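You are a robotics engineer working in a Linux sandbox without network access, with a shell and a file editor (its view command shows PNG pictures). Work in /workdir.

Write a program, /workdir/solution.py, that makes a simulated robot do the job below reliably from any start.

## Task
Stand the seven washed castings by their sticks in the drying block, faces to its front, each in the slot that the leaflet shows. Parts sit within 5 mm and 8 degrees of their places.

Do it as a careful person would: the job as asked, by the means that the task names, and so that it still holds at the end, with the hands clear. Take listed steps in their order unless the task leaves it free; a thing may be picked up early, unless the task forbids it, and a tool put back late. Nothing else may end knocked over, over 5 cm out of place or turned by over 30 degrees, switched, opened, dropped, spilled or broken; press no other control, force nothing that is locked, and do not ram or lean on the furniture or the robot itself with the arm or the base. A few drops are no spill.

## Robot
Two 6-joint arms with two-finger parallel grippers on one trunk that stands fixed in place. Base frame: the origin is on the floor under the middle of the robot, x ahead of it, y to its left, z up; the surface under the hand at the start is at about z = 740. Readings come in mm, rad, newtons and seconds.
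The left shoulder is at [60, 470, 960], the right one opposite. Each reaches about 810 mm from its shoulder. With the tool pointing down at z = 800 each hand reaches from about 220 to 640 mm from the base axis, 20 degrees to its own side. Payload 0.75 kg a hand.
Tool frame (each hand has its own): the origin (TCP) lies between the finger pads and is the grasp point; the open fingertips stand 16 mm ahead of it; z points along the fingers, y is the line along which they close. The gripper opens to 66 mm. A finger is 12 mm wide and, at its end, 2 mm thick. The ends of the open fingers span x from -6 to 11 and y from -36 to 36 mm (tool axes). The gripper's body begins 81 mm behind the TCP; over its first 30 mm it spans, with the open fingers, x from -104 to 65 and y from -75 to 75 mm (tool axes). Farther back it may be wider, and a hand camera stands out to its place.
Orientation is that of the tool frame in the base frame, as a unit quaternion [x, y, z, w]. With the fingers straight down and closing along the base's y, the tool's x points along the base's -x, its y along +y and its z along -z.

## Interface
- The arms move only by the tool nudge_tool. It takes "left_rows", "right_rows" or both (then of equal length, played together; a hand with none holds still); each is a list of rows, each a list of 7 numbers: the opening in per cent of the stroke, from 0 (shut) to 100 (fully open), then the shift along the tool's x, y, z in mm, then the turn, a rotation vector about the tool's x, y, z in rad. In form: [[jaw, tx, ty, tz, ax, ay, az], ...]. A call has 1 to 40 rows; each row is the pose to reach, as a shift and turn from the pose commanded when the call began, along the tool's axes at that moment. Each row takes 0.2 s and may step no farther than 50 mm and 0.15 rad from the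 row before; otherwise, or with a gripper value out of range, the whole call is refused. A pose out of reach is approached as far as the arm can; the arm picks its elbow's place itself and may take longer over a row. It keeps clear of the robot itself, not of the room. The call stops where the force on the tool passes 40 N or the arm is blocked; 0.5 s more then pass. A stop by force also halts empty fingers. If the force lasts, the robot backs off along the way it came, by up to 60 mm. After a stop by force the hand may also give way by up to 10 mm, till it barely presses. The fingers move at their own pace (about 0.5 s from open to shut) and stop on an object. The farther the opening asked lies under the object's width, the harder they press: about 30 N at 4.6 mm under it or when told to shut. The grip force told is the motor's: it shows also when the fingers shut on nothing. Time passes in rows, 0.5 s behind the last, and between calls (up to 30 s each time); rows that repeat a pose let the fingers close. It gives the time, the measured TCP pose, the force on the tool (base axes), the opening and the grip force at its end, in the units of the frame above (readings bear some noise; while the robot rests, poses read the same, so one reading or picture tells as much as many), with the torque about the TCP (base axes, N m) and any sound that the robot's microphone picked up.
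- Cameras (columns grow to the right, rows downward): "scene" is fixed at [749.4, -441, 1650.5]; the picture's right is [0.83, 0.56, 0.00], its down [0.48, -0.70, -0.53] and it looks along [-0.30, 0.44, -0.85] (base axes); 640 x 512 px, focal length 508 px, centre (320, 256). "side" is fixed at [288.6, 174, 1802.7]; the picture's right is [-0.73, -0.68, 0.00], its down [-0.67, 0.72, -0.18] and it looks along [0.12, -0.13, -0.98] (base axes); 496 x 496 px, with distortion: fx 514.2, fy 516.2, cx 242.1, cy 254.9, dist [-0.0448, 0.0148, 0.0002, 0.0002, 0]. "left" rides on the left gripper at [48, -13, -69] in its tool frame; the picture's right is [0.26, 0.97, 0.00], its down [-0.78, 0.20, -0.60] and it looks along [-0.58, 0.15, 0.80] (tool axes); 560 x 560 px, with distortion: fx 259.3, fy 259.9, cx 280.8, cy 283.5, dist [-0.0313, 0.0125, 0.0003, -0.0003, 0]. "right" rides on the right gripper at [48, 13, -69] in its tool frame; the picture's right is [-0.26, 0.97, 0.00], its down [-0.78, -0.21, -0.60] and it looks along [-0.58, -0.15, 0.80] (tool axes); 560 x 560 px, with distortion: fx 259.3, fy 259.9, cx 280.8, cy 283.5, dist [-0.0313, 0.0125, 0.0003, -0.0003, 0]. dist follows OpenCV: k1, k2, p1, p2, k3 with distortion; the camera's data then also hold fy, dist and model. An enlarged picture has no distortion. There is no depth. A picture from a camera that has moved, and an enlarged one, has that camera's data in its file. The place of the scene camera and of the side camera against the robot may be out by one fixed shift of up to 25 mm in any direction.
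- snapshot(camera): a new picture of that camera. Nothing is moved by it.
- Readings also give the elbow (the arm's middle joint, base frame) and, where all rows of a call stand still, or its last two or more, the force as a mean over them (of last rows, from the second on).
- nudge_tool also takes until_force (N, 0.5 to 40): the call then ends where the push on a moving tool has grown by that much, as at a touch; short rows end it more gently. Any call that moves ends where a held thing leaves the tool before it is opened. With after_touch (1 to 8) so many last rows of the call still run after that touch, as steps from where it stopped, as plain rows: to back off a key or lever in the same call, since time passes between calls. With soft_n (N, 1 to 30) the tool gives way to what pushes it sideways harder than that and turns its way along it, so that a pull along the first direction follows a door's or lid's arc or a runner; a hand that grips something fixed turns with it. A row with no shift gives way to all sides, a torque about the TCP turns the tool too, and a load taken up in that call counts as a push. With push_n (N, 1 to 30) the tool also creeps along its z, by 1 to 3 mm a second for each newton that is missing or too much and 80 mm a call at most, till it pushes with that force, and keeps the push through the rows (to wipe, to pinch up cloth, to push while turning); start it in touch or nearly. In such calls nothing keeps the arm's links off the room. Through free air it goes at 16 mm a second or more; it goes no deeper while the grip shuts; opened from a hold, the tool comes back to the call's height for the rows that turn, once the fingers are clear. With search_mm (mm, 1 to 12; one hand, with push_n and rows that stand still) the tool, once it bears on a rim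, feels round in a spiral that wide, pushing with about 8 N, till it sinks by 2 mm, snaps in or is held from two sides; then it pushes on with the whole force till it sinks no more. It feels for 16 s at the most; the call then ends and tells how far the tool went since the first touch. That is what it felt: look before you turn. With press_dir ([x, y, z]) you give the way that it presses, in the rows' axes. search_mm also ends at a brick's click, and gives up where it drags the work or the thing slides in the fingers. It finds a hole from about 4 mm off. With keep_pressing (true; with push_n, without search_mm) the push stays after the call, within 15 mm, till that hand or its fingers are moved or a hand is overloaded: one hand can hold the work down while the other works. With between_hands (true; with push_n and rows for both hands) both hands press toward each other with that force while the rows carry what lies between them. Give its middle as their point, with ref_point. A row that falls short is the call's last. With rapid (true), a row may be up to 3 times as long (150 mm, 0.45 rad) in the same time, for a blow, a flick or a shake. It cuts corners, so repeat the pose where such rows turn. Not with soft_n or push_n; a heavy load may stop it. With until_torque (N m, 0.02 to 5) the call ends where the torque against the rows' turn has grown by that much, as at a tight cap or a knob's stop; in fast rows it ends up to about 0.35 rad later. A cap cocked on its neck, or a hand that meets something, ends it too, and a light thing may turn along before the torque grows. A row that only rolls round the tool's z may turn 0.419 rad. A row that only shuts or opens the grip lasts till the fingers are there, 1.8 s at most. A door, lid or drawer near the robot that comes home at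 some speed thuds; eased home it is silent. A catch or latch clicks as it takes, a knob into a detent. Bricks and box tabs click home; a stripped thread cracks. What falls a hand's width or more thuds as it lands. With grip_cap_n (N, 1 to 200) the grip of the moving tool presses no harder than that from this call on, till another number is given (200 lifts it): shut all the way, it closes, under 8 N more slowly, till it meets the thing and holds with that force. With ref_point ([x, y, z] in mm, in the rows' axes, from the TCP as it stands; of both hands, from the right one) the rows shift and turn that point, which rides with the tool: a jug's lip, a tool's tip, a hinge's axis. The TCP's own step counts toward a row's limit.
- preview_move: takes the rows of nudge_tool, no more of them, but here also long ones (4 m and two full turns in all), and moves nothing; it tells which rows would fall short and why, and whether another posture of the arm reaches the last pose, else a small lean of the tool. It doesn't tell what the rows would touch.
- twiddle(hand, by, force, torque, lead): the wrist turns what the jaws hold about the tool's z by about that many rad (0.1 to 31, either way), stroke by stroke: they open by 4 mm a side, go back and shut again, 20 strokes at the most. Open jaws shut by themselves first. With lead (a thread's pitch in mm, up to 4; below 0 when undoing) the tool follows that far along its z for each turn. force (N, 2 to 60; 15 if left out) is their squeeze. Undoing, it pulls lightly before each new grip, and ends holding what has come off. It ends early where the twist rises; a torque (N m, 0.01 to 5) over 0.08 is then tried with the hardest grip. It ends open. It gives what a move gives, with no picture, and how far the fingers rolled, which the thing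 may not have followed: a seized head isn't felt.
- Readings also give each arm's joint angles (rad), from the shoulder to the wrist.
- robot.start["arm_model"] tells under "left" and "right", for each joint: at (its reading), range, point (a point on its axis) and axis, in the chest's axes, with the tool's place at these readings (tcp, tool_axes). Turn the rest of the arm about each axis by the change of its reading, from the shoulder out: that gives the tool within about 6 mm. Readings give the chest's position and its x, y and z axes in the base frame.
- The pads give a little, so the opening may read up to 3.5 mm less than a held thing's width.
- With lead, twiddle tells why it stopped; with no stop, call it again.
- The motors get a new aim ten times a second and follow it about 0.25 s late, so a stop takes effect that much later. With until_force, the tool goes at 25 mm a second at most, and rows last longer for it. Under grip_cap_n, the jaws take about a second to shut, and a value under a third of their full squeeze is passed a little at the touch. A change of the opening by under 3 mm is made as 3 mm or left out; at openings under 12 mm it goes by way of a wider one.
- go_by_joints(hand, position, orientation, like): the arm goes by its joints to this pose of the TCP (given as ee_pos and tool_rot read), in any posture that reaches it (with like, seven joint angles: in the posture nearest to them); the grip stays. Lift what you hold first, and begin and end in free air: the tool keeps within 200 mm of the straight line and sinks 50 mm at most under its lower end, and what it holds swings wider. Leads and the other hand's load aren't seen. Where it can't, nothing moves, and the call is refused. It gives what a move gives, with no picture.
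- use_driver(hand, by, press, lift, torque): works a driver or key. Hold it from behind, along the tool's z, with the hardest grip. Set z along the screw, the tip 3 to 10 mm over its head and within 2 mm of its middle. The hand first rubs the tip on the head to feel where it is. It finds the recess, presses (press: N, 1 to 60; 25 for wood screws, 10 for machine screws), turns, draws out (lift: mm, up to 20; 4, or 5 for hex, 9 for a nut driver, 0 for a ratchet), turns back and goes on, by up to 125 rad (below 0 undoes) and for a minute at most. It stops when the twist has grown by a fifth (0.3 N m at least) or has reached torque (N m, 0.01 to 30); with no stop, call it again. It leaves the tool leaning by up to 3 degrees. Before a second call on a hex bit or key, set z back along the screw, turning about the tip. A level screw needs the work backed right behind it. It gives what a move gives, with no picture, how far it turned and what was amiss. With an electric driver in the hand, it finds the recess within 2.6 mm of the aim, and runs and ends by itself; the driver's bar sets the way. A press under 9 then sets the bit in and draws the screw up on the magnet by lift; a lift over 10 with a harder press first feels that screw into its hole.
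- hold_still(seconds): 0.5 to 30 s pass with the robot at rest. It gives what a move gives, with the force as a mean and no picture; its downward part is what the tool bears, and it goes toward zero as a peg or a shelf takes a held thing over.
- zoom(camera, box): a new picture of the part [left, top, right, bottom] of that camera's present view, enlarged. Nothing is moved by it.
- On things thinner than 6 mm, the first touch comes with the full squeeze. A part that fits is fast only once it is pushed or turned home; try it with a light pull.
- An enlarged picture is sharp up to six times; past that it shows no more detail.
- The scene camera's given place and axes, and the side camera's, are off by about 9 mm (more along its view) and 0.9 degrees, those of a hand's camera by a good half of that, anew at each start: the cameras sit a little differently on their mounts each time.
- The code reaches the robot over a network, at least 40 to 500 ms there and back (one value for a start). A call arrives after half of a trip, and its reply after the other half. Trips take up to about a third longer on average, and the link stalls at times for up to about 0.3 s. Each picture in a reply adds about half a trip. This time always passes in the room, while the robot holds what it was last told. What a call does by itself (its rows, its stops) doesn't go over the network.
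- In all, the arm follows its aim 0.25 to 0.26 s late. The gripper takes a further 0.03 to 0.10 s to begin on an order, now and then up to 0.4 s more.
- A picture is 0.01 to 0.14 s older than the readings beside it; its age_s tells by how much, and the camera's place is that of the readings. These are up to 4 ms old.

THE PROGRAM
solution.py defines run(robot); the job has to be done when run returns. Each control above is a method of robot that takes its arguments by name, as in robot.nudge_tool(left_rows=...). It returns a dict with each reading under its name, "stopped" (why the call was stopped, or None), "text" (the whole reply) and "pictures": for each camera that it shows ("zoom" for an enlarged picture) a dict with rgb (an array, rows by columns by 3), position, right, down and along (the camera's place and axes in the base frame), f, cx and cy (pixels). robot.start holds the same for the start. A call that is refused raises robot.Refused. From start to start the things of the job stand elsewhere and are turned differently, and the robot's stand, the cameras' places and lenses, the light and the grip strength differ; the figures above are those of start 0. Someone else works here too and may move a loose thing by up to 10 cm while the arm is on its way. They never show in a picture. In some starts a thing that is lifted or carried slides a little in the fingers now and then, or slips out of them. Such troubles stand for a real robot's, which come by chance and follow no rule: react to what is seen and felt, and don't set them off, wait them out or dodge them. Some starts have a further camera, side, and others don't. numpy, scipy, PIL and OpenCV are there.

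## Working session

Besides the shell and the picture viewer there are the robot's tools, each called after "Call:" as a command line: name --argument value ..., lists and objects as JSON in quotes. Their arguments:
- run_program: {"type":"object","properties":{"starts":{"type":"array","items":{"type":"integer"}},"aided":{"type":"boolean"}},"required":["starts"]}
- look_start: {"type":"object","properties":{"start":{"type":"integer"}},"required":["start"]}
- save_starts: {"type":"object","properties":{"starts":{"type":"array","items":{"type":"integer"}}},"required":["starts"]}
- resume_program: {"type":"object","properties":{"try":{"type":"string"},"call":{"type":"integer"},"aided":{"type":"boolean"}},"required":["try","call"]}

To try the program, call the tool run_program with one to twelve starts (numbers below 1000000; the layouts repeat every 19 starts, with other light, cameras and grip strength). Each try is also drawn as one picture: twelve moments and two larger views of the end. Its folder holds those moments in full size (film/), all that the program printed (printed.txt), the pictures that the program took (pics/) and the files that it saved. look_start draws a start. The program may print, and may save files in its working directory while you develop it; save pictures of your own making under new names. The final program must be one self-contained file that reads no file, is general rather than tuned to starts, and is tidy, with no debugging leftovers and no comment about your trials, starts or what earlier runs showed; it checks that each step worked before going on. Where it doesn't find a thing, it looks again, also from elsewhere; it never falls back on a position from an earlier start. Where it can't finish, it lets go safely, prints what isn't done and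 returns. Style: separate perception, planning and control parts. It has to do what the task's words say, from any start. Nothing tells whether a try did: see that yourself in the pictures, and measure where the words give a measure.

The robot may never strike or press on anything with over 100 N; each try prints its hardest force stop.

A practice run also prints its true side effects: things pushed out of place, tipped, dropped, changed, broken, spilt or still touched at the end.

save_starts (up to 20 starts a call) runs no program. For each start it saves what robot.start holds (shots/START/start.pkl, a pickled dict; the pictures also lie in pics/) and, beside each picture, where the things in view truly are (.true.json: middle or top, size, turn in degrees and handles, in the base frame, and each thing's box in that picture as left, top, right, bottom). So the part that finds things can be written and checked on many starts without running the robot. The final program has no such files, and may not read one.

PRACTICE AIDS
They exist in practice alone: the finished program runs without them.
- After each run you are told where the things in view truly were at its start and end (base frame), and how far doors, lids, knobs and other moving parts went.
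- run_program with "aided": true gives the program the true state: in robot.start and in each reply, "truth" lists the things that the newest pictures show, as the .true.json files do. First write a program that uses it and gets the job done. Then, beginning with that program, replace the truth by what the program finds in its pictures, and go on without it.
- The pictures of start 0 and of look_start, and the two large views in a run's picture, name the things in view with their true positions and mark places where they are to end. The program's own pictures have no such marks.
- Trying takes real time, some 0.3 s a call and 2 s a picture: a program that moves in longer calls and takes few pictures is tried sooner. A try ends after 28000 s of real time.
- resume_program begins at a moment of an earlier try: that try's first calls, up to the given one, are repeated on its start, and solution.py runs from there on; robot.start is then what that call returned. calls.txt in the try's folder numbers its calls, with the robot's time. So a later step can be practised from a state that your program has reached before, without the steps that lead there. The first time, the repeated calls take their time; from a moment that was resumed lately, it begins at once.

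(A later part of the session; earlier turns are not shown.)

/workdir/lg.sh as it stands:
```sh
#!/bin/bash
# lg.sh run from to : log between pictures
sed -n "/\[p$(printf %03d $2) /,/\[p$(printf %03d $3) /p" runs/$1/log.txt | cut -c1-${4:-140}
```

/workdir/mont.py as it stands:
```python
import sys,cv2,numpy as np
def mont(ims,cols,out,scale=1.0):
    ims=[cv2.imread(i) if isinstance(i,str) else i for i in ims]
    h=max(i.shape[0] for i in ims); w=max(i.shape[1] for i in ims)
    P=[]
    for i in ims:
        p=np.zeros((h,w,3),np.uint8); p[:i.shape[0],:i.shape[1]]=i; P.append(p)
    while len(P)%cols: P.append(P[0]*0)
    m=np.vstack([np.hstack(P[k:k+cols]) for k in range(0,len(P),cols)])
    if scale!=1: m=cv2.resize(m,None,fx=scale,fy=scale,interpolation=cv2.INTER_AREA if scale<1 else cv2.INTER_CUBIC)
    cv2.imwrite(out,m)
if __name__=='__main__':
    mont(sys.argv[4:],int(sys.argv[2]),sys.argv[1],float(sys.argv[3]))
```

```bash
cd /workdir; ./lg.sh 018_start103 90 111 130 | grep -v "miss \[" | grep -vE "^block|^learn|^match|^pick" | tail -90; python mont.py v/a.png 4 0.55 runs/018_start103/p{094,095,096,102,103,104,105,107}.png
```

```text
EVENT moved in hand -1 7
lay down [ -52. -280.  761.] 17.99993418592205 17.99993418592205
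  t=524.3 right tcp [ -44.6 -281.3  881.8] o 8.9 F [4.5, 2.5, -0.9] e [-10  44  -2   3   5  -5]  
  [p097 right f=771 tcp [ -44.7 -281.5  881.4]]
held [-0.   -0.21  0.   -0.02 -1.87 -0.88  0.01] [1.  0.9]
  [p098 right f=475 tcp [ -44.8 -281.5  881.4]]
  t=527.3 right tcp [   2.7 -281.9  815. ] o 8.9 F [-4.4, -1.9, 0.5] e [ 0  8 14 -1  2  0]  
  t=529.3 right tcp [   3.1 -280.   800.4] o 8.9 F [-0.6, 0.1, 1.1] e [-3  9  4 -2  3  4]  
  t=531.6 right tcp [   2.2 -281.2  773. ] o 8.9 F [-0.5, -0.2, 1.5] e [-3 14 -2 -4 15  3]  
  t=532.6 right tcp [   2.6 -280.9  772.5] o 8.9 F [0.8, -0.9, 5.5] e [-3  8 -2 -3 11  0]  
  t=533.6 right tcp [   2.6 -281.1  771.6] o 8.9 F [2.0, 0.1, 6.1] e [-4  3  1 -1  6  0]  
  t=534.6 right tcp [   2.5 -281.2  771.3] o 8.9 F [0.6, 1.3, 5.8] e [-4  0  1 -1  5  0]  
bow to 0.9
  t=535.6 right tcp [   2.5 -281.1  771.1] o 8.9 F [-1.6, -0.5, 0.2] e [-4 30  6  0  2 -2]  
  t=536.7 right tcp [   2.8 -281.2  771.2] o 24.0 F [-2.7, -0.9, 0.0] e [-4 30  5  0  3 -2]  
  t=539.9 right tcp [ -46.1 -280.6  880.9] o 24.0 F [3.8, 2.3, -0.9] e [-11  37   6   0 -11  -6]  
MOVE 6 right 50 25 None
  t=541.8 right tcp [ -46.3 -280.2  879.2] o 24.0 F [-3.5, -1.2, -0.2] e [-3  9 12  0 -7  3]  
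  t=544.1 right tcp [ -11.3 -281.   814.5] o 24.0 F [-4.2, -1.8, 1.6] e [-3 11 12  3  7  4]  
  [p099 right f=259 tcp [ -11.1 -280.8  814. ]]
fit casting [ -53.  -280.2  761. ] [ 0.   0.  -0.6] [array([0.79, 0.88])]
  t=546.5 right tcp [   2.6 -280.6  783.6] o 24.0 F [-3.5, -0.9, 2.3] e [-1  8 16  0  2  7]  
  [p100 right f=259 tcp [   2.3 -280.6  782.9]]
fit casting [ -53.1 -280.2  761. ] [ 0.   0.  -0.6] [array([0.96, 0.91])]
  t=548.6 right tcp [   4.  -281.   772.3] o 24.0 F [-3.1, -0.8, 1.5] e [-5 12  9 -1  8  1]  
  t=549.8 right tcp [   1.2 -286.5  775.7] o 24.0 F [3.2, 2.3, -2.1] e [ 0 51 -3  2 -2  0]  
  t=551.5 right tcp [   3.7 -279.4  771. ] o 24.0 F [-3.5, -1.2, 1.7] e [-9 11 11  1  8  0]  
  t=552.5 right tcp [   4.  -279.1  768.6] o 24.0 F [-4.3, -2.2, 1.5] e [-8 12 10  0  2 -2]  
bow to -0.7
  t=553.9 right tcp [   4.4 -279.   768.6] o 8.9 F [-4.3, -2.2, 1.1] e [-8 13  8  0  3 -2]  
  [p101 right f=780 tcp [   4.5 -278.9  768.2]]
held [ 0.05  0.54 -0.   -0.01  0.   -0.79 -0.01] [0.97 1.  ]
  t=556.2 right tcp [   5.1 -278.9  787. ] o 8.9 F [2.9, 2.6, -2.0] e [-5 48  8  1 -6 -1]  
  t=558.5 right tcp [   4.5 -279.5  878.1] o 8.9 F [0.4, 0.7, -2.6] e [-5 46 16 -1 -8  2]  
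  [p102 right f=776 tcp [   4.5 -279.4  877.7]]
held [ 0.    0.23  0.   -0.   -3.44 -0.43  0.92] [0.18 0.28]
  [p103 right f=259 tcp [   4.5 -279.4  877.7]]
search held -26.3 -105 35
EVENT moved in hand -26 130
EVENT there is no place to lay the bridge face down
  t=562.2 right tcp [   4.3 -279.2  909.4] o 8.9 F [0.3, 0.2, -2.4] e [-5 47 16  2 -7  0]  
  t=564.2 right tcp [ -25.6 -279.2  934.6] o 8.9 F [4.7, 1.2, -0.9] e [-10  46  -4  -1  -3  -4]  
  t=567.2 right tcp [ -69.6 -277.4  902.2] o 8.9 F [4.5, 1.8, -1.1] e [-5 34 -5  2  9 -4]  
  [p104 right f=1529 tcp [ -69.8 -277.2  901.6]]
held [ 0.   -0.01 -0.    0.   -1.83  0.03 -0.01] [0.   0.25]
  [p105 right f=259 tcp [ -69.8 -277.2  901.6]]
search held 9.2 72 8
EVENT moved in hand 0 -45
EVENT there is no place to lay the bridge face down
  t=570.9 right tcp [ -68.7 -275.7  935.5] o 8.9 F [1.1, -0.2, -2.7] e [-3 34 10  5 -4 -2]  
  t=572.8 right tcp [ -99.3 -275.4  961.4] o 8.9 F [3.7, 2.9, -1.5] e [-4 28 -2  0 -6 -1]  
  t=575.6 right tcp [ -68.6 -273.5  902.8] o 8.9 F [-3.7, -2.2, 0.5] e [3 4 6 1 9 5]  
  [p106 right f=1540 tcp [ -68.7 -273.7  902.2]]
held [0. 0. 0. 0. 0. 0. 0.] [0. 0.]
  [p107 right f=259 tcp [ -68.7 -273.5  902.3]]
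search held 9.3 75 8
EVENT moved in hand 0 0
EVENT there is no place to lay the bridge face down
  t=579.2 right tcp [ -67.7 -272.7  935.9] o 8.9 F [0.2, 0.5, -3.3] e [-3 33 13  4 -6 -2]  
  t=581.2 right tcp [ -99.7 -273.3  960.9] o 8.9 F [4.1, 3.1, -0.7] e [-3 30  1 -2 -2 -3]  
  t=584.0 right tcp [ -68.5 -272.7  900.6] o 8.9 F [-2.7, -2.1, 0.3] e [ 4  5 10 -1  6  0]  
  [p108 right f=1540 tcp [ -68.6 -272.7  900.6]]
held [0. 0. 0. 0. 0. 0. 0.] [0. 0.]
  [p109 right f=259 tcp [ -68.5 -272.7  900.6]]
search held 9.3 72 10
EVENT moved in hand 0 0
EVENT there is no place to lay the bridge face down
  t=587.4 right tcp [ -68.5 -273.1  889.5] o 8.9 F [-0.5, -0.7, 2.5] e [-2  1 -1  0  6  5]  
  t=589.5 right tcp [ -68.3 -273.3  878.7] o 8.9 F [2.7, -0.3, 2.1] e [-1  0 -2 -2  5  4]  
  t=591.7 right tcp [ -68.6 -273.7  866.7] o 8.9 F [0.4, -0.2, 1.3] e [ 0  2  0 -2  3  7]  
  t=593.8 right tcp [ -67.7 -274.3  857.1] o 8.9 F [2.9, -1.6, 6.1] e [-2 -4 -1 -5  5  4]  
  t=596.0 right tcp [ -60.8 -274.8  852.8] o 8.9 F [5.0, -2.0, 14.7] e [ -9 -16 -10  -8   3   3]  
  t=598.2 right tcp [ -53.9 -275.   848. ] o 8.9 F [5.6, -1.8, 13.5] e [ -8 -14 -10 -10   3   4]  
  t=600.4 right tcp [ -47.2 -275.   843.1] o 8.9 F [5.9, -2.2, 14.0] e [ -9 -13 -10  -7   3   1]  
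  t=602.5 right tcp [ -41.3 -274.4  837.3] o 9.2 F [4.4, 0.4, 9.7] e [ -4 -10 -10  -9   4   3]  
  t=604.7 right tcp [ -36.5 -273.3  831.4] o 9.2 F [4.7, 0.1, 8.9] e [ -3 -11  -7  -6   3  -2]  
  t=606.9 right tcp [ -32.5 -272.2  824.8] o 9.2 F [4.6, 1.3, 7.7] e [-3 -8 -7 -3  5 -4]  
  t=609.0 right tcp [ -32.5 -272.5  814.3] o 8.9 F [1.1, -0.2, 2.5] e [ 0  0 -2 -4 10  1]  
  t=611.2 right tcp [ -32.2 -273.   804.4] o 8.9 F [1.1, -0.8, 4.8] e [-2 -2 -1 -2 10  6]  
  t=613.4 right tcp [ -30.4 -272.4  794.9] o 8.9 F [0.5, 0.7, 4.4] e [-2 -1 -4 -2  9  3]  
  t=615.6 right tcp [ -29.1 -272.2  785. ] o 8.9 F [1.1, 0.1, 4.5] e [-1 -4  5 -3 -2  7]  
  t=617.7 right tcp [ -27.4 -271.7  774.9] o 8.9 F [0.9, -0.4, 3.3] e [-2 -1  3  0  3  5]  
  t=618.7 right tcp [ -27.3 -271.9  774.8] o 8.9 F [-1.6, -0.1, -1.7] e [-1 22  7 -2  1  5]  
  t=619.8 right tcp [ -27.2 -271.2  774.9] o 24.0 F [0.8, 0.6, 0.0] e [ 0 22  6  1  1  1]  
  t=622.2 right tcp [ -24.7 -270.2  808.9] o 24.0 F [0.0, -0.6, -3.9] e [-1 34 11 -2 -5  2]  
  t=624.2 right tcp [ -54.5 -270.3  834.9] o 24.0 F [4.1, 2.5, -2.9] e [-6 32 -2  0 -3 -5]  
  t=627.8 right tcp [ -41.  -394.8  971.1] o 24.0 F [0.8, 1.3, -2.6] e [-3 25 16  6 -5 -7]  
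  t=629.8 left tcp [-10.5 378.8 969.2] o 65.6 F [-4.1, 0.9, -1.7] e [ 0  2 12 -3 -8 -2]  
  [p110 left f=475 tcp [-10.9 378.9 969.5]]
  [p111 left f=259 tcp [-12.6 379.6 965.9]]
```

View /workdir/v/a.png

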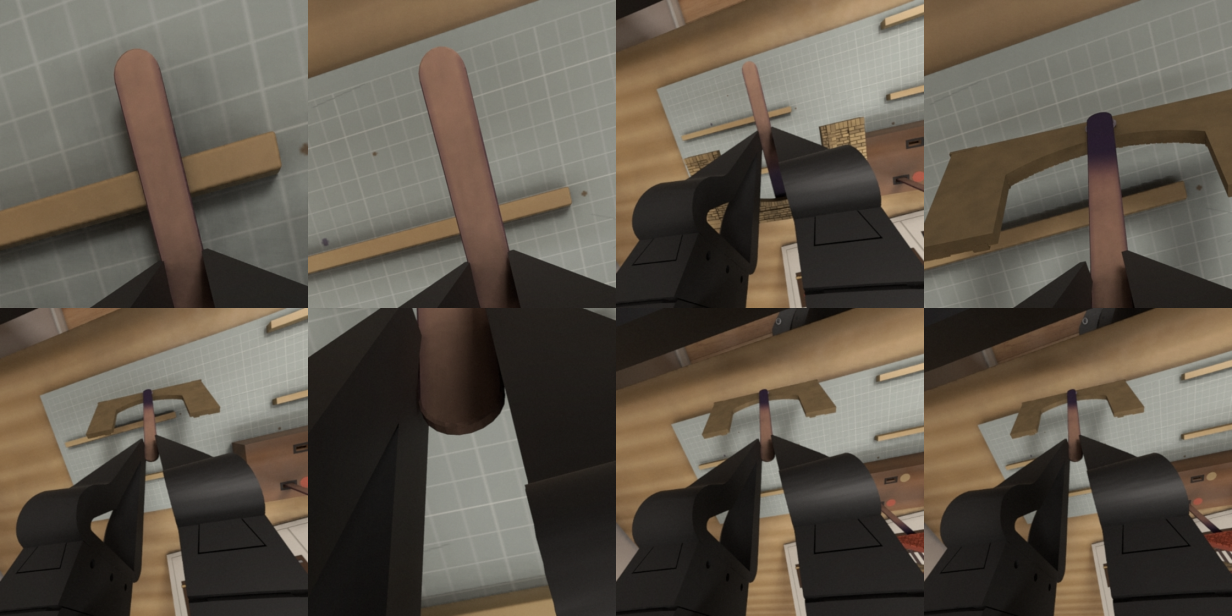

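```bash
cd /workdir && ./lg.sh 018_start105 67 81 130 | grep -v "miss \[" | grep -vE "^block|^match|^pick" | head -75; python mont.py v/a.png 4 0.55 runs/018_start105/p{070,071,073,074,075,076,078,080}.png
```

```text
  [p067 right f=259 tcp [ -74.8 -108.9  813.9]]
learn right [ 0.22 -0.35  0.03 -0.   -0.06 -0.02] 0 [1.42 0.43 0.27 0.11 0.57 0.06]
fit casting [-113.4 -108.3  761. ] [-0.   0.  -1.3] [array([0.92, 0.74]), array([0.81, 0.8 ])]
  t=332.8 right tcp [ -57.2 -109.4  782.4] o 23.8 F [-4.5, -5.4, 1.0] e [ 1  6 20  0 -3 -4]  
  [p068 right f=259 tcp [ -56.9 -109.4  782.8]]
learn right [ 0.63  0.19 -0.1  -0.02  0.01 -0.01] 1 [0.92 0.41 0.2  0.13 0.47 0.07]
fit casting [-113.6 -108.2  761. ] [-0.   0.  -1.2] [array([0.83, 0.62]), array([0.7, 0.4])]
  t=335.0 right tcp [ -57.  -110.2  771.7] o 23.8 F [-4.0, -4.4, 2.6] e [-2  9  9 -2  3 -5]  
  t=336.2 right tcp [ -58.8 -114.1  777.7] o 23.8 F [5.2, 6.3, -3.3] e [-7 45 -1  3 -4 -8]  
  t=338.0 right tcp [ -55.8 -107.6  771.7] o 23.8 F [-3.0, -5.7, 1.8] e [-2 11  6 -6  7  2]  
  t=339.0 right tcp [ -55.2 -106.8  770.6] o 23.8 F [-3.2, -2.3, 0.8] e [-2  9  4 -7  2  2]  
  t=340.0 right tcp [ -54.2 -105.5  770.2] o 23.8 F [0.5, -0.2, 1.3] e [-3  8  0 -4 -2  0]  
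bow to 0.9
  t=341.4 right tcp [ -54.7 -105.4  770.3] o 8.6 F [-1.6, -3.7, 4.5] e [-2  8  1 -2 -1  4]  
  [p069 right f=663 tcp [ -54.4 -105.6  770.8]]
held [-1.05  0.26 -0.    0.01  0.   -1.7  -0.37] [0.86 0.62]
  t=343.6 right tcp [ -54.9 -106.2  787.2] o 8.6 F [2.4, 3.0, -2.6] e [-3 50  4  1 -3 -6]  
  t=346.0 right tcp [ -55.9 -106.4  879.1] o 8.6 F [-0.8, -0.5, -2.5] e [-1 49 13 -2 -2  1]  
  [p070 right f=644 tcp [ -55.5 -106.6  879.2]]
held [-0.01 -0.17  0.    0.09  0.21  0.55 -0.36] [0.94 0.69]
  t=352.0 right tcp [  26.  -132.   882.3] o 8.6 F [1.3, 1.2, 1.7] e [-3  5 -8 10 -7 -9]  
  [p071 right f=644 tcp [  25.3 -132.1  881.3]]
held [-0.   -0.07  0.    0.02  0.34  0.9  -0.37] [0.97 0.64]
  [p072 right f=259 tcp [  25.3 -132.2  881.3]]
learn right [ 3.57  0.63  3.46 -0.23 -0.19 -0.48] 3 [0.27 0.54 0.36 0.09 0.14 0.17]
  t=355.5 right tcp [  79.6 -134.1  861.8] o 8.6 F [-2.2, -3.7, 2.1] e [ 3  1 19  2 -1  3]  
  [p073 right f=534 tcp [  79.3 -134.   860.8]]
held [-0.   -0.13  0.    0.11  0.07  0.85 -0.38] [1.   0.64]
learn right [ 0.02  0.7   0.28 -0.01  0.09 -0.15] 0 [0.31 1.   0.51 0.27 0.22 0.49]
  t=357.0 right tcp [  77.8 -130.2  859. ] o 8.6 F [-2.9, -3.9, 0.9] e [-1 10  8  7  3 -1]  
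  t=358.8 right tcp [  83.9 -133.8  854.7] o 8.6 F [-2.5, -5.5, 0.7] e [  0   3  14   4 -12  -5]  
  t=360.0 right tcp [  78.  -131.   857.4] o 8.6 F [2.5, 4.5, -3.3] e [-6 45 -4 -1 -7  3]  
  t=361.8 right tcp [  83.4 -133.7  855.2] o 8.6 F [-2.3, -3.8, 1.4] e [ 0  5 15  0 -7 -1]  
  t=363.6 right tcp [  77.1 -132.3  857.4] o 8.6 F [2.7, 4.7, -3.1] e [-2 49 -5  0  5  6]  
  t=365.4 right tcp [  81.6 -133.   855.9] o 8.6 F [-2.5, -4.6, 2.2] e [ 3  2 15  7 -8 -8]  
  t=366.6 right tcp [  75.8 -131.3  858.7] o 8.6 F [2.6, 4.7, -3.4] e [ 3 48 -7  8 11  1]  
  t=368.4 right tcp [  83.3 -135.1  853.6] o 8.6 F [-2.7, -4.7, 2.0] e [ 1  7 15  3 -4  1]  
  t=370.2 right tcp [  77.3 -130.8  857.7] o 8.6 F [3.4, 3.6, -2.8] e [-4 46 -3  1 -2  3]  
  t=371.9 right tcp [  82.3 -133.   855.7] o 8.6 F [-2.5, -4.7, 2.2] e [  3   5  11  11  -8 -11]  
  t=373.1 right tcp [  76.5 -132.5  858.9] o 8.6 F [2.7, 5.0, -3.0] e [-2 43  0  5  3  3]  
  t=374.9 right tcp [  82.5 -133.8  854.6] o 8.6 F [-1.9, -4.3, 1.7] e [ 4  7 13  2 -5  0]  
  t=375.9 right tcp [  82.2 -135.6  849.2] o 8.6 F [-1.6, -4.4, 4.0] e [ 4  3 12  4  2  4]  
bow 1.2 [ 0.32 -1.1  -1.69]
  t=378.7 right tcp [  83.6 -134.6  847.7] o 1.0 F [0.8, 0.3, 3.9] e [-2  5  2 -9 -2  6]  
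sink 5.0 [-0.73 -1.31] [ 2.17  0.68 -3.13] [-0.31  0.61 -0.27]
  t=381.5 right tcp [  81.5 -135.3  847.8] o 1.0 F [2.6, 1.2, 6.7] e [ -1   1  -1 -15   4   4]  
sink 7.5 [-3.63 -3.3 ] [ 0.74  0.05 -2.99] [-0.32  1.2  -0.41]
  t=384.3 right tcp [  81.  -136.   847.4] o 1.0 F [1.1, 0.9, 12.2] e [ -2   0  -2 -23   7   9]  
sink 10.0 [-5.1  -4.66] [ 0.64 -0.4  -3.28] [-0.49  1.63 -0.52]
  t=385.3 right tcp [  81.  -136.2  847.6] o 1.0 F [-0.6, -0.9, -0.5] e [ 1 25  5  8  0 -2]  
EVENT stall
  t=387.5 right tcp [  81.6 -136.3  864.3] o 1.0 F [1.6, 3.0, -2.6] e [-1 49 -5  9  0 -7]  
  t=389.6 right tcp [  81.7 -133.   861. ] o 1.0 F [-1.6, -3.0, 1.4] e [ 0  9  5  6  1 -1]  
  [p074 right f=534 tcp [  81.4 -132.9  860.3]]
held [-0.    1.63 -0.    0.01  0.24 -0.66 -0.12] [0.17 0.31]
EVENT the right-hand brick wall has moved in the fingers
  t=392.2 right tcp [  82.3 -132.2  892.6] o 1.0 F [1.2, 2.6, -3.6] e [-1 45  3  1 -3  1]  
  t=394.2 right tcp [  53.7 -132.4  917.9] o 1.0 F [3.0, 5.4, -1.6] e [-4 45 -3 -2 -3  7]  
  t=400.5 right tcp [ -70.5 -133.2  899.6] o 1.0 F [-3.8, -4.3, -0.2] e [ 5 10  6 -4  1  4]  
  [p075 right f=644 tcp [ -70.1 -133.3  899.8]]
held [-0.    0.65 -0.   -0.03 -1.   -0.73 -0.64] [0.22 0.17]
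  [p076 right f=259 tcp [ -70.1 -133.3  899.8]]
search held -36.3 -54 0
EVENT moved in hand -2 85
EVENT there is no place to lay the right-hand brick wall down
  t=403.4 right tcp [ -71.2 -133.6  929.8] o 1.0 F [-0.2, -1.1, -3.6] e [ 1 45 11  1 -2  1]  
  t=405.4 right tcp [ -99.9 -132.   953.4] o 1.0 F [4.4, 5.6, 0.4] e [-4 46 -3 -1 -7 -6]  
  t=408.0 right tcp [ -69.3 -131.   901.9] o 1.0 F [-1.3, -0.4, 1.0] e [1 5 6 5 1 0]  
  [p077 right f=1540 tcp [ -69.  -131.   901.8]]
held [-0.   -0.05  0.   -0.02 -0.27  0.49  0.01] [0.   0.71]
  [p078 right f=259 tcp [ -69.  -131.   901.8]]
search held -34.4 -54 0
EVENT moved in hand 0 0
EVENT there is no place to lay the right-hand brick wall down
  t=411.0 right tcp [ -69.2 -132.6  930.9] o 1.0 F [-0.6, -0.6, -3.1] e [-1 43 17 -2 -7 -3]  
```

View /workdir/v/a.png

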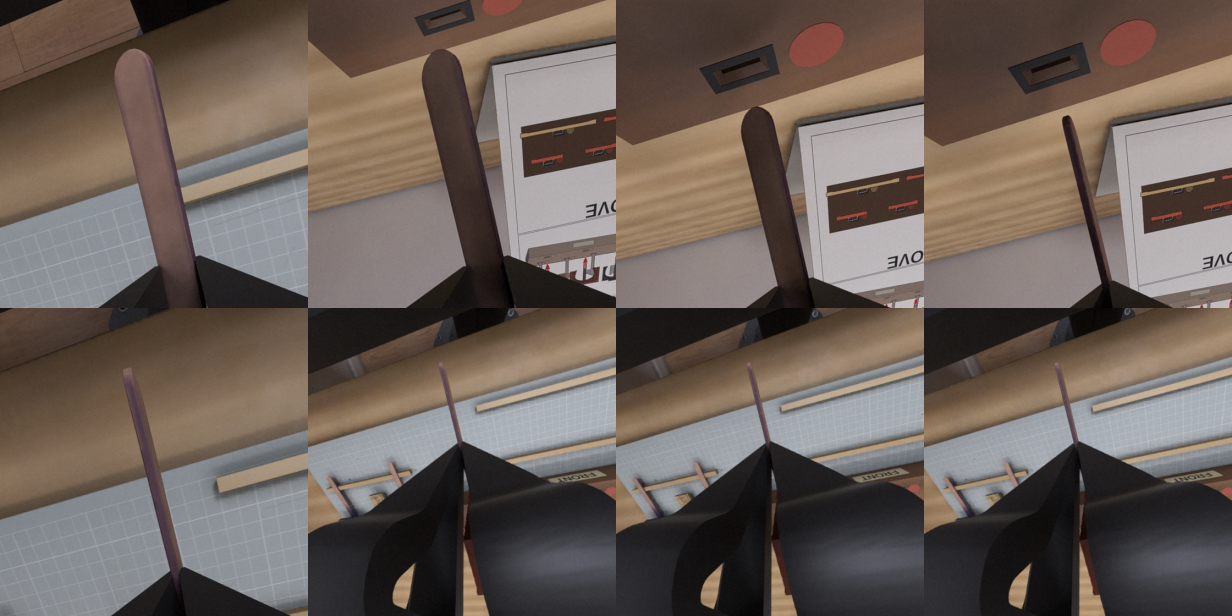

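```bash
cd /workdir && python mont.py v/a.png 4 0.6 runs/018_start105/p{060,067,068,069}.png; cat > t16.py <<'E'
import re,sys,glob
def nums(s): return [float(x) for x in re.findall(r'-?\d+\.?\d*',s)]
for d in sorted(glob.glob('runs/'+sys.argv[1]+'*')):
    print('==',d[5:]); line=''
    for l in open(d+'/log.txt'):
        if l.startswith('MOVE'):
            if line: print(line)
            w=l.split(); line='%s%s %s/%s %s'%(w[1],w[2][0],w[3],w[4],'S' if w[5]=='None' else 'R'); n=0
        elif l.startswith('  [p'): pic=int(l[4:7])
        elif l.startswith('  t='): o=l.split(' o ')[1].split()[0]
        elif l.startswith('bow to') and n==0: line+=' b'+l.split()[2]
        elif l.startswith('held'):
            h=nums(l)
            if n==0: line+=' p%d o%s w%.2f %.2f/%.2f |'%(pic,o,h[6],h[7],h[8])
            else: line+=' %.1f'%h[4]+('' if h[7]>.5 and h[8]>.35 else '?')
            n+=1
        elif l.startswith('bow '): line+=' B%.1f'%nums(l)[-1] if not l.startswith('bow to') else ''
        elif l.startswith('lay down'): line+=' L'
        elif l.startswith('EVENT moved'): line+=' !%s,%s'%tuple(l.split()[-2:])
        elif l.startswith('EVENT stall'): line+=' STALL'
        elif l.startswith('EVENT') and 'left the' in l: line+=' FELL'
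        elif l.startswith('standing') and 'B' in line and 'ok' not in line: line+=' ok'
    print(line)
E
python t16.py 018
```

```text
== 018_start100
3r 50/25 S b-1.0 p21 o8.7 w-0.09 0.91/0.92 | -0.3 -0.2 -0.2 B-0.7 ok
1r 50/25 S b-1.3 p30 o9.0 w-0.05 0.97/0.98 | -0.4 -0.3 -0.3 B1.1 ok
2r 50/-10 R b0.4 p39 o9.0 w0.04 0.96/0.93 | -1.5 L -1.4
2r 50/25 S b-0.2 p45 o9.0 w0.03 0.91/0.98 | -0.4 3.4 !-2,13 0.0 L 2.4 !2,-9
2r 50/25 S b0.6 p67 o9.0 w0.02 0.91/0.98 | 2.5 !-1,7 L 0.8
2r 50/25 S b-0.1 p74 o9.0 w0.02 0.94/1.00 | -0.4 4.5 !2,1 -2.5 !-2,3 L -0.6
2r 50/25 S b0.9 p96 o9.0 w-0.09 0.94/1.00 | -0.5 -0.4 -0.4 B-0.6 ok
0r 50/-10 R b-0.4 p105 o9.0 w-0.03 0.93/0.80 | -1.1 L -1.0
0l 50/25 S b1.0 p111 o9.0 w-0.23 0.97/0.74 | FELL
0l 50/25 S b-0.6 p126 o9.0 w-0.17 0.94/0.82 | -0.1 -0.0 0.0 B-0.8 ok
5l 50/25 S b0.7 p135 o9.0 w-0.12 0.90/0.93 | -0.7 -0.5 -0.6 B-4.7 ok
6r 50/25 S b0.1 p144 o9.0 w-0.07 0.97/1.00 | -0.4 -0.8 -0.4 B-3.5 ok
4l 50/25 S b0.6 p153 o9.0 w-0.13 0.86/0.92 | -0.5 7.1 !0,7 0.9 L 4.6 !0,6
4l 50/25 S b-0.0 p175 o9.0 w-0.21 0.94/0.88 | -0.7 -0.7 -0.6 B-0.7 ok
== 018_start101
2l 50/25 S b0.2 p21 o9.0 w-0.16 0.94/0.90 | -0.1 -0.0 -0.1 B-2.5 ok
0l 50/-10 R b-0.1 p30 o9.0 w-0.08 1.00/0.93 | 2.0 L 2.1 !0,-1
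0l 50/25 S b0.7 p37 o8.6 w-0.25 0.75/0.88 | -0.5 -0.9 -0.9 B-0.2 ok
3l 42/-10 R b-2.1 p46 o8.6 w-0.05 1.00/0.95 | -1.1 L -0.9
3r 50/25 S b0.2 p52 o8.6 w-0.13 0.88/0.72 | 0.3 0.7 0.6 B0.5 ok
1r 50/-20 R b-0.5 p61 o9.0 w-0.06 0.93/1.00 | -0.2 L -0.6
1l 50/25 S b-0.9 p67 o9.0 w-0.15 0.94/0.85 | -0.5 -0.5 -0.5 B0.8 ok
5l 50/25 S b0.7 p76 o9.0 w-0.19 0.97/0.83 | -1.3 2.8 !-1,4 1.8 L 1.7
5l 50/25 S b0.8 p97 o9.0 w-0.21 0.89/0.85 | -0.7 -0.6 -0.6 B-3.1 ok
6r 50/25 S b-0.1 p106 o9.0 w-0.11 0.97/1.00 | FELL
6r 50/25 S b1.1 p121 o9.0 w-0.10 0.94/1.00 | 0.1 0.2 0.0 B0.9 ok
4l 50/25 S b1.2 p130 o9.0 w-0.08 0.94/0.95 | 3.3 !-1,4 L 0.9
4l 50/25 S b0.9 p137 o9.0 w-0.07 0.76/0.98 | 3.3 !-1,7 L -0.6
4l 50/25 S b-0.3 p144 o9.0 w-0.08 0.84/1.00 | -0.4 -0.2 -0.2 B-0.3 ok
== 018_start102
2l 50/25 S b1.1 p21 o8.7 w-0.20 0.97/0.74 | -0.3 -0.2 -0.2 B-1.6 ok
0l 42/0 R b-1.1 p30 o8.7 w-0.05 0.96/0.92 | 2.7 !0,-3 L 9.7 !0,3
0l 50/25 S b1.0 p38 o8.7 w-0.21 0.71/0.75 | -0.1 -0.1 -0.1 B-1.0 ok
3l 50/-10 R b-0.1 p47 o8.7 w-0.12 1.00/1.00 | 2.3 !1,-1 L 7.0 !-2,0
3r 50/25 S b0.6 p55 o8.7 w-0.12 0.97/0.82 | 0.1 0.2 0.2 B-3.1 ok
1r 50/-10 R b-0.5 p64 o8.7 w0.01 1.00/1.00 | 0.8 L 0.9
1l 50/25 S b0.2 p70 o8.7 w-0.07 0.91/0.83 | -0.5 -0.4 -0.5 B-2.0 ok
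5l 50/25 S b-0.3 p79 o8.7 w-0.05 0.87/0.95 | -0.3 -0.3 -0.3 B-3.1 ok
6r 50/25 S b0.2 p88 o8.7 w-0.01 0.94/1.00 | -0.3 -0.1 -0.2 B-3.9 ok
4l 50/25 S b1.1 p97 o8.7 w0.08 0.91/1.00 | 0.1 0.0 0.1 B-0.9 ok
== 018_start103
2l 50/25 S b1.0 p21 o8.6 w-0.33 0.97/0.76 | FELL
3r 50/21 S b-1.5 p36 o8.9 w-0.07 0.83/0.90 | -0.2 -0.3 -0.3 B-4.0 ok
0r 50/10 R b-0.2 p45 o8.9 w-0.02 0.94/0.80 | -0.9 L -0.9
0l 50/25 S b1.0 p51 o8.9 w-0.27 0.76/0.88 | -1.0 -1.0 -1.0 B-2.1 ok
1r 50/25 S b0.7 p60 o8.9 w0.01 0.94/1.00 | -0.3 -0.2 -0.4 B-2.1 ok
2l 34/10 R b0.8 p69 o8.9 w-0.17 1.00/1.00 | -2.3 !0,1 L -2.0
2r 50/25 S b0.4 p76 o8.9 w-0.02 0.97/0.93 | -0.1 -0.1 -0.1 B-1.6 ok
5l 50/25 S b0.9 p85 o8.9 w-0.15 0.81/0.88 | -0.7 -0.5 -0.5 B-1.9 ok
6r 50/25 S b1.1 p94 o8.9 w-0.02 0.94/1.00 | 2.2 !-1,7 L -1.9
6r 50/25 S b-0.7 p101 o8.9 w-0.01 0.97/1.00 | -3.4? !-26,130 -1.8? !0,-45 0.0? !0,0 0.0? !0,0
4l 50/25 S b1.2 p124 o8.9 w0.07 0.81/1.00 | 0.0 0.1 0.1 B-4.0 ok
6r 42/0 R b0.0 p133 o8.9 w-0.25 0.85/0.88 | 2.6 !3,-6 L 8.2? !-2,3
6r 50/25 S b1.0 p141 o8.9 w0.00 1.00/0.90 | -0.3 4.9 !1,4 -2.0 !0,0 L -2.3 !0,0
6r 50/25 S
6r 58/0 R b-1.2 p177 o8.9 w0.07 1.00/0.92 | -0.4 L -0.5
6r 50/25 S b0.2 p183 o8.9 w-0.02 0.91/0.98 | -0.4 -0.9 -0.1 B-0.4 ok
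== 018_start104
2l 50/25 S b0.4 p21 o8.7 w-0.29 0.82/0.88 | -0.4 -0.3 -0.2 B-0.9 ok
3r 50/21 S b-2.7 p30 o8.7 w-0.08 0.94/0.90 | -0.1 -0.2 -0.1 B-0.8 ok
0r 50/10 R b-1.0 p39 o8.7 w-0.08 0.97/0.82 | -1.4 L -1.3
0l 50/25 S b-0.3 p45 o8.7 w-0.26 0.75/0.88 | -0.8 -0.7 -0.7 B-0.7 ok
1r 50/25 S b0.9 p54 o8.7 w-0.01 0.94/0.98 | -0.3 -0.4 -0.4 B-1.6 ok
5l 50/25 S b0.7 p63 o8.7 w-0.13 0.85/0.85 | -1.2 -0.6 -0.5 B-2.2 ok
6r 50/25 S b1.1 p72 o8.7 w-0.07 0.85/0.98 | -0.4 -0.2 -0.2 B-0.8 ok
4l 50/25 S b-1.4 p81 o8.7 w-0.13 0.79/0.90 | -0.9 -0.4 -0.4 B-4.2 ok
== 018_start105
2l 50/25 S b0.9 p21 o8.6 w-0.34 1.00/0.90 | -0.6 -0.5 -0.6 B-2.6 ok
0l 50/0 R b-0.4 p30 o8.9 w-0.20 0.97/0.95 | 2.2 !0,0 L -0.2
0l 50/25 S b1.0 p37 o8.6 w-0.37 0.91/0.78 | -0.4 -0.5 -0.6 B-1.1 ok
3l 50/0 R b-0.3 p46 o8.9 w-0.16 0.94/1.00 | 2.7 !0,0 L -1.9
3r 50/25 S b-1.4 p53 o8.9 w-0.09 0.91/0.69 | 3.9 !0,7 L -3.7 !0,-3
3r 50/25 S b1.2 p61 o8.9 w-0.12 0.91/0.62 | 2.0 !1,4 L -3.4 !-1,0
3r 50/25 S b0.9 p69 o8.6 w-0.37 0.86/0.62 | 0.2 0.3 0.1 B-1.7 STALL 0.2? -1.0? !-2,85 -0.3? !0,0 -0.0? !0,0 ok
1r 50/0 R b0.9 p119 o8.9 w0.03 1.00/1.00 | 0.8 L -1.7
1l 50/25 S b0.9 p125 o8.9 w-0.06 1.00/0.55 | -0.7 -0.9 -0.9 B-0.9 ok
5l 50/25 S b-0.5 p242 o8.9 w-0.13 0.85/0.90 | -0.7 14.8? !3,7 -2.8 !0,0 L -3.0 !0,-3
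6r 50/25 S b-0.1 p265 o8.9 w-0.06 0.94/1.00 | -0.4 -0.1 -0.1 B-4.2 ok
5l 50/25 S b-0.4 p274 o8.9 w-0.17 0.97/0.79 | -0.8 -0.6 -0.6 B-3.6 ok
4l 50/25 S b0.6 p283 o8.9 w-0.14 0.88/0.86 | FELL
4l 50/25 S b0.3 p298 o8.9 w-0.12 0.82/0.92 | -0.6 -0.0 -0.4 B-0.5 ok
== 018_start106
2l 50/25 S b0.6 p21 o9.0 w-0.30 0.92/0.90 | -0.5 -0.4 -0.4 B-2.1 ok
3r 50/21 S b-0.5 p30 o9.0 w-0.07 0.84/0.90 | -0.1 3.4 !0,3 0.6 L 0.5
3r 50/21 S b-0.9 p51 o9.0 w-0.05 0.72/0.95 | 0.1 0.1 0.1 B-0.8 ok
0r 50/10 R b0.6 p60 o8.8 w-0.06 0.83/0.52 | -0.6 L -0.6
0l 50/25 S b0.4 p66 o8.8 w-0.25 0.78/0.79 | 1.8 1.8 1.8 B-1.2 ok
1r 50/25 S b0.7 p75 o9.0 w-0.06 0.94/1.00 | -0.5 6.2? !9,1 0.2 L -1.9
1r 50/25 S b0.4 p96 o8.8 w-0.07 0.91/0.88 | -0.3 -0.3 -0.3 B-1.0 ok
5l 50/25 S b0.9 p105 o9.0 w-0.14 0.86/0.88 | -0.6 -0.6 -0.6 B-6.5 ok
6r 50/25 S b0.9 p114 o9.0 w-0.10 0.91/1.00 | -0.5 -0.0 -0.1 B-3.3 ok
4l 50/25 S b0.2 p123 o9.0 w-0.22 0.86/0.98 | -4.2? !-1,85 L -2.4? !0,0
4l 50/25 S
4l 50/25 S b1.1 p144 o9.0 w0.06 1.00/1.00 | 0.1 -0.1 0.2 B-3.7 ok
== 018_start107
1r 50/25 S b-0.5 p21 o8.8 w-0.04 0.94/0.98 | -0.6 -0.2 -0.2 B-3.5 ok
3r 50/0 R b0.3 p30 o8.8 w0.06 0.90/1.00 | 0.5 L -0.1
3r 50/25 S b1.1 p36 o8.8 w-0.08 0.91/0.83 | -0.3 -0.1 -0.1 B0.1 ok
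2l 50/0 R b-1.3 p45 o8.8 w-0.15 1.00/0.79 | -3.6 !1,-3 L -6.3 !0,3
2r 50/21 S b0.6 p53 o8.8 w-0.04 0.94/0.90 | -0.1 -0.1 0.0 B-4.2 ok
0r 50/-10 R b-0.5 p62 o8.8 w0.08 0.90/0.95 | 0.4 L 0.1
0l 50/25 S b1.2 p68 o8.8 w-0.31 1.00/0.90 | -0.8 -0.9 -0.9 B-1.3 ok
5l 50/25 S b0.4 p77 o8.8 w-0.20 0.82/0.85 | -0.7 -0.6 -0.6 B-3.9 ok
6r 50/25 S b0.6 p86 o8.8 w-0.09 0.94/0.98 | -0.5 -0.2 -0.2 B-0.3 ok
4l 50/25 S b0.4 p95 o8.8 w-0.09 0.79/0.90 | -0.7 -0.5 -1.7 B-1.8 -1.2 L -1.2 ok
4l 50/25 S b0.3 p118 o8.8 w-0.15 0.82/0.85 | -0.8 -0.7 -1.1 B-1.5 ok
== 018_start108
3r 50/25 S b1.2 p21 o8.6 w-0.06 0.91/0.95 | 0.1 0.1 -0.0 B-3.1 ok
1r 50/25 S b1.2 p30 o8.8 w0.03 0.94/0.95 | -0.4 -0.2 -0.3 B-1.6 ok
2r 50/-10 R b-0.9 p39 o8.8 w0.07 0.93/0.95 | -0.1 L 0.2
2r 50/25 S b-0.2 p45 o8.8 w0.02 0.94/1.00 | 1.4? !0,1 L 0.0
2r 50/25 S b0.6 p52 o8.8 w-0.01 0.88/0.95 | -0.2 3.6 !-1,7 -2.3 !0,-3 L -0.1
2r 50/25 S b1.2 p74 o8.8 w0.01 0.91/0.98 | -0.1 8.6? !3,4 -0.0 L -0.2
2r 50/25 S b0.3 p95 o8.8 w-0.07 0.75/1.00 | -0.2 0.9 0.8 B-2.0 ok
0r 50/0 R b0.4 p104 o8.8 w-0.07 0.94/1.00 | -1.0 L -2.1 !0,0
0l 50/25 S b0.5 p111 o8.6 w-0.34 0.82/0.92 | -0.5 -0.5 -0.8 B-3.7 ok
5l 50/25 S b1.2 p120 o8.8 w-0.11 0.85/0.83 | 3.2 !0,4 L 0.3
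5l 50/25 S b0.7 p127 o8.8 w-0.16 0.88/0.85 | -0.8 -0.7 -0.7 B-4.0 ok
6r 50/25 S b0.5 p136 o8.8 w-0.02 0.94/1.00 | -0.1 -0.1 -0.1 B-1.8 ok
4l 50/25 S b0.8 p145 o8.8 w-0.07 0.81/0.88 | -0.6 2.2? !3,4 -1.5 L 1.5
4l 50/25 S b1.0 p166 o8.8 w-0.16 0.94/0.90 | -0.6 0.5 1.4 B-1.1 ok
== 018_start109
2l 50/25 S b1.2 p21 o9.1 w-0.25 1.00/0.98 | -0.3 -0.2 -0.2 B-1.2 ok
0l 50/0 R b-0.4 p30 o9.1 w-0.16 0.94/0.88 | -2.9 !0,0 L -7.0 !0,0
0l 50/25 S b-0.3 p38 o8.8 w-0.30 0.82/0.85 | -0.3 -0.3 -0.4 B-1.8 ok
3l 50/0 R b0.8 p47 o9.1 w-0.16 0.97/0.92 | -2.9 !0,0 L -0.5
3r 50/25 S b0.9 p54 o9.1 w-0.01 0.88/0.72 | 0.1 0.1 0.2 B-1.6 ok
1r 50/0 R b0.4 p63 o8.8 w0.00 0.97/1.00 | -1.5 L -2.2 !0,3
1l 50/25 S b0.5 p70 o9.1 w-0.09 0.97/0.85 | 0.0 0.0 0.1 B-2.1 ok
5l 50/25 S b-0.0 p79 o9.1 w-0.13 0.85/0.88 | -0.9 -0.5 -0.4 B-2.8 ok
6r 50/25 S b0.9 p88 o9.1 w-0.06 0.91/0.98 | -0.8 -0.5 -0.2 B-3.7 ok
4l 50/25 S b1.0 p97 o9.1 w0.09 0.91/1.00 | 0.0 0.1 0.1 B-0.6 ok
```

View /workdir/v/a.png

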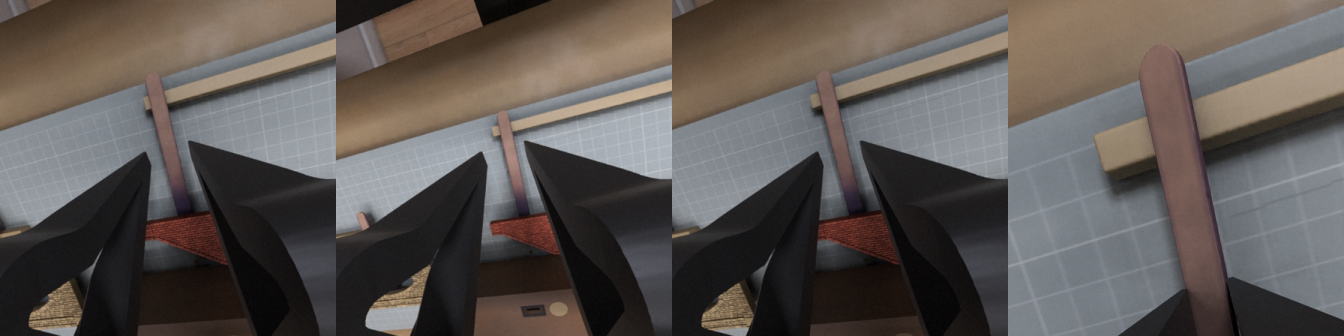

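```bash
cd /workdir && python - <<'E'
import cv2,numpy as np
rows=[]
L=[('105',21),('105',22),('105',37),('105',53),('105',61),('105',69),('105',125),('105',265),('109',21),('109',38),('109',54),('109',97),('108',111),('108',21),('101',37),('101',52)]
ims=[]
for r,n in L:
    im=cv2.imread(f'runs/018_start{r}/p{n:03d}.png')[40:400,130:430]
    im=np.clip(im*1.5,0,255).astype(np.uint8).copy()
    cv2.putText(im,f'{r}:{n}',(5,20),0,0.6,(0,255,0),2); ims.append(im)
cv2.imwrite('v/a.png',np.vstack([np.hstack(ims[i:i+6]) for i in (0,6)]))
E
```

```text
(no output)
```

View /workdir/v/a.png

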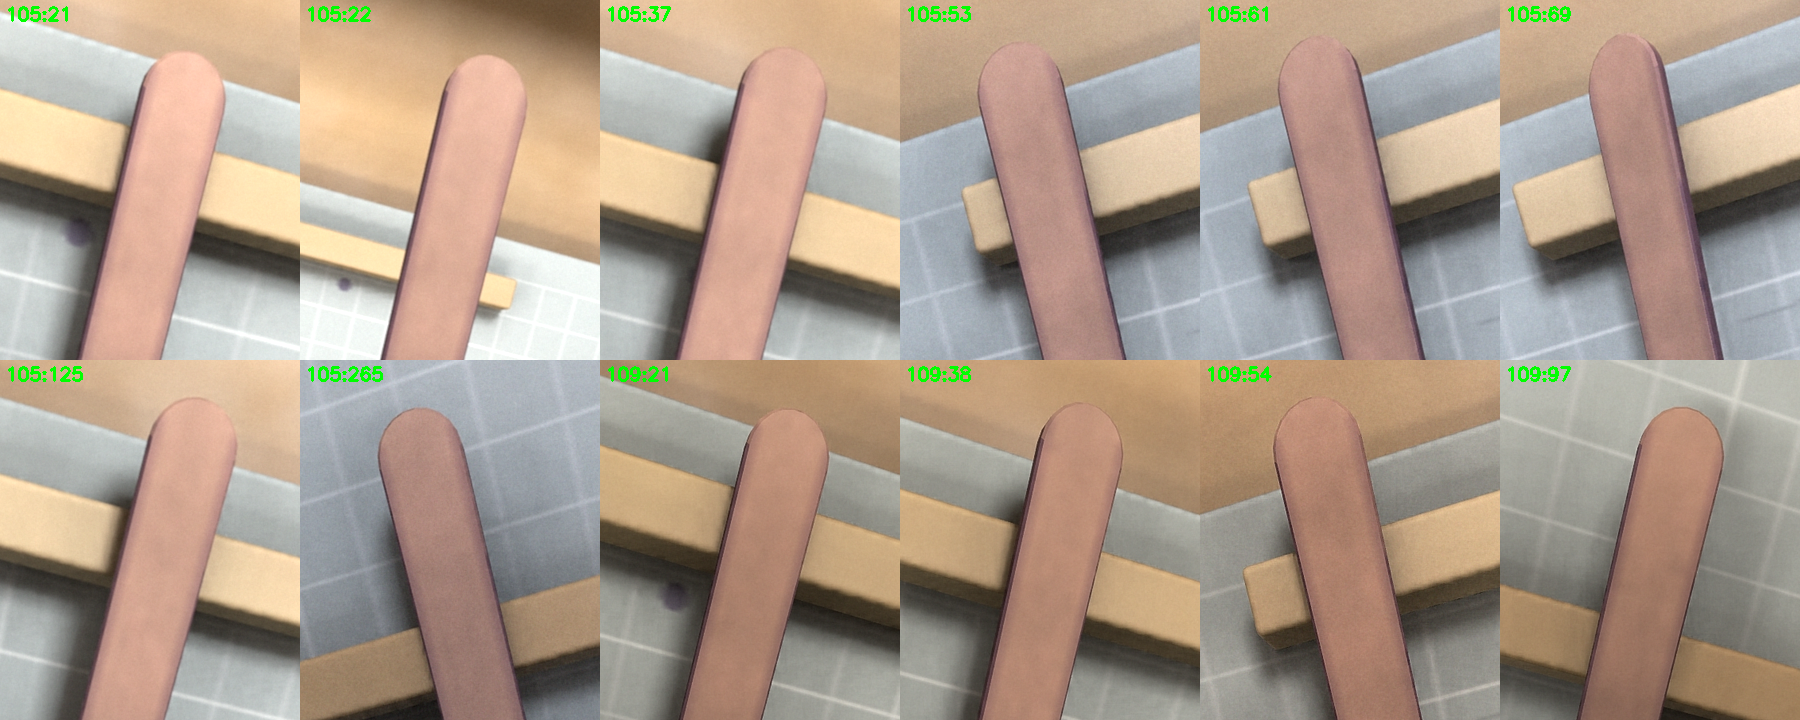

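```bash
cd /workdir && grep -h "^shaft" runs/018_*/log.txt | awk '{print $(NF-1), $NF}' | sort -n | head -8 | tr '\n' ';'; echo; grep -h "^shaft" runs/018_*/log.txt | awk '{print $NF}' | sort -n | head -5 | tr '\n' ' '; ./lg.sh 018_start107 99 101 130 | grep -v "miss \[" | grep -E "sink|bow|shaft|held|EVENT"; ./lg.sh 018_start106 124 131 130 | grep -v "miss \[" | grep -vE "^block|^match|^pick" | head -40; python mont.py v/a.png 4 0.55 runs/018_start107/p100.png runs/018_start106/p{125,127,129}.png
```

```text
0.56 0.99;0.71 1.17;0.81 1.19;0.83 1.01;0.85 1.23;0.88 1.07;0.88 1.24;0.9 0.8;
0.77 0.78 0.79 0.8 0.8 held [-0.    0.37  0.   -0.2  -1.69 -0.38  0.57] [0.73 0.6 ]
bow 1.2 [ 0.92  1.04 -1.77]
sink 5.0 [-0.8   1.27] [-0.08  0.42 -6.72] [0.07 0.21 0.2 ]
sink 6.0 [-0.02  0.12] [  0.2    0.2  -14.39] [-0.03 -0.04  0.12]
sink 6.0 [0.06 0.06] [ -0.07  -0.28 -21.34] [ 0.26 -0.16  0.01]
sink 6.0 [-0.02 -0.09] [  1.08  -0.38 -24.69] [-0.05  0.4  -0.06]
shaft [ 0.   -0.3   2.47 -0.04  1.6   1.7 ] 0.56 0.99
EVENT the stone portal's stick doesn't go into its slot
  [p124 left f=712 tcp [  0.8 394.5 877.9]]
held [ 0.01 -0.33 -0.    0.02 -4.17 -1.88  1.39] [0.86 0.35]
  [p125 left f=259 tcp [  0.9 394.5 878. ]]
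search held -35.6 -39 -3
EVENT moved in hand -1 85
lay down [-52. 390. 761.] -60.00101401882252 -29.999999999999996
  t=714.0 left tcp [-53.6 390.3 880.2] o 8.8 F [3.3, -1.1, -0.3] e [-3 24 -5  4  7 -5]  
  [p126 left f=1518 tcp [-53.8 390.3 879.9]]
held [-0.    0.26  0.01 -0.05 -2.37  0.09 -0.06] [0.25 0.  ]
  [p127 left f=259 tcp [-53.9 390.3 879.9]]
search held -34.8 -39 -3
EVENT moved in hand 0 0
  [p128 left f=475 tcp [-54.  390.3 879.8]]
learn left [ 2.49  0.57  1.07 -0.32 -0.18  0.11] 1 [0.71 0.86 0.77 0.23 0.27 0.12]
  t=720.8 left tcp [ -1.3 389.2 817.2] o 8.8 F [-5.3, 1.7, 2.4] e [  2   2  10 -17   5  19]  
  t=725.9 left tcp [ -3.4 391.7 800.4] o 8.8 F [-1.8, 1.3, 2.1] e [-5  4  2 -9 -6  9]  
  t=732.6 left tcp [ -0.4 390.4 775.4] o 9.0 F [-1.7, 0.5, 2.3] e [ -2   5   5 -31   3  28]  
  t=733.7 left tcp [ -2.1 391.8 771.8] o 9.0 F [-0.2, 0.3, 2.0] e [ -3   3   4 -31   3  22]  
bow to 0.8
  t=734.7 left tcp [ -1.2 391.9 771.9] o 9.0 F [0.3, 1.3, -0.7] e [ -3  18   2 -16  -5  17]  
  t=736.0 left tcp [ -0.3 391.8 772.5] o 24.0 F [-0.4, -1.8, 0.0] e [ -3  18   3 -29   1  25]  
  t=744.7 left tcp [-53.  390.5 878.5] o 24.0 F [2.4, 0.2, -2.0] e [-4 24  5  1 -5  0]  
  t=745.8 left tcp [-53.8 390.3 880.4] o 24.0 F [1.7, -0.5, -1.8] e [-3 24  6 -7 -5 10]  
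MOVE 4 left 50 25 None
  t=750.1 left tcp [-47.5 389.6 880.5] o 24.0 F [-3.2, 1.5, -0.6] e [-1  2 12 -1 -7 -5]  
  t=752.8 left tcp [-11.4 387.4 814.2] o 24.0 F [-3.0, 1.5, 1.8] e [ 0  6 11  5  3 -2]  
  [p129 left f=259 tcp [-11.1 387.5 814.1]]
learn left [-2.38 -0.7   0.03 -0.1   0.37 -0.2 ] 0 [0.99 0.74 0.4  0.24 0.35 0.1 ]
fit casting [-51.9 395.4 761. ] [-0.   0.  -2.7] [array([0.  , 0.03])]
EVENT the stone portal isn't where it was
  t=754.3 left tcp [-13.8 386.3 814. ] o 24.0 F [-2.9, 0.4, 0.8] e [ 0  6 10  5  2 -2]  
  t=756.8 left tcp [-14.2 384.7 848. ] o 24.0 F [-0.9, 0.6, -3.4] e [-2 32 14  0 -9 -5]  
  t=758.9 left tcp [-44.6 385.  873.4] o 24.0 F [4.3, -1.3, -2.2] e [ -4  33  -1  -3 -11  -5]  
  t=762.2 left tcp [-29.5 409.7 967.6] o 24.0 F [3.0, -2.2, 0.2] e [ 2 26  0  3  5 -3]  
  t=764.1 left tcp [-50.2 379.7 939.5] o 66.0 F [0.6, 0.4, 1.5] e [-2  0  3 -3 -1  0]  
  [p130 left f=475 tcp [-50.3 380.  939.4]]
learn left [ 0.69  0.98  0.54 -0.1  -0.28  0.14] 1 [1.9  1.68 0.65 0.34 0.41 0.09]
  [p131 left f=259 tcp [-49.4 380.7 940.1]]
```

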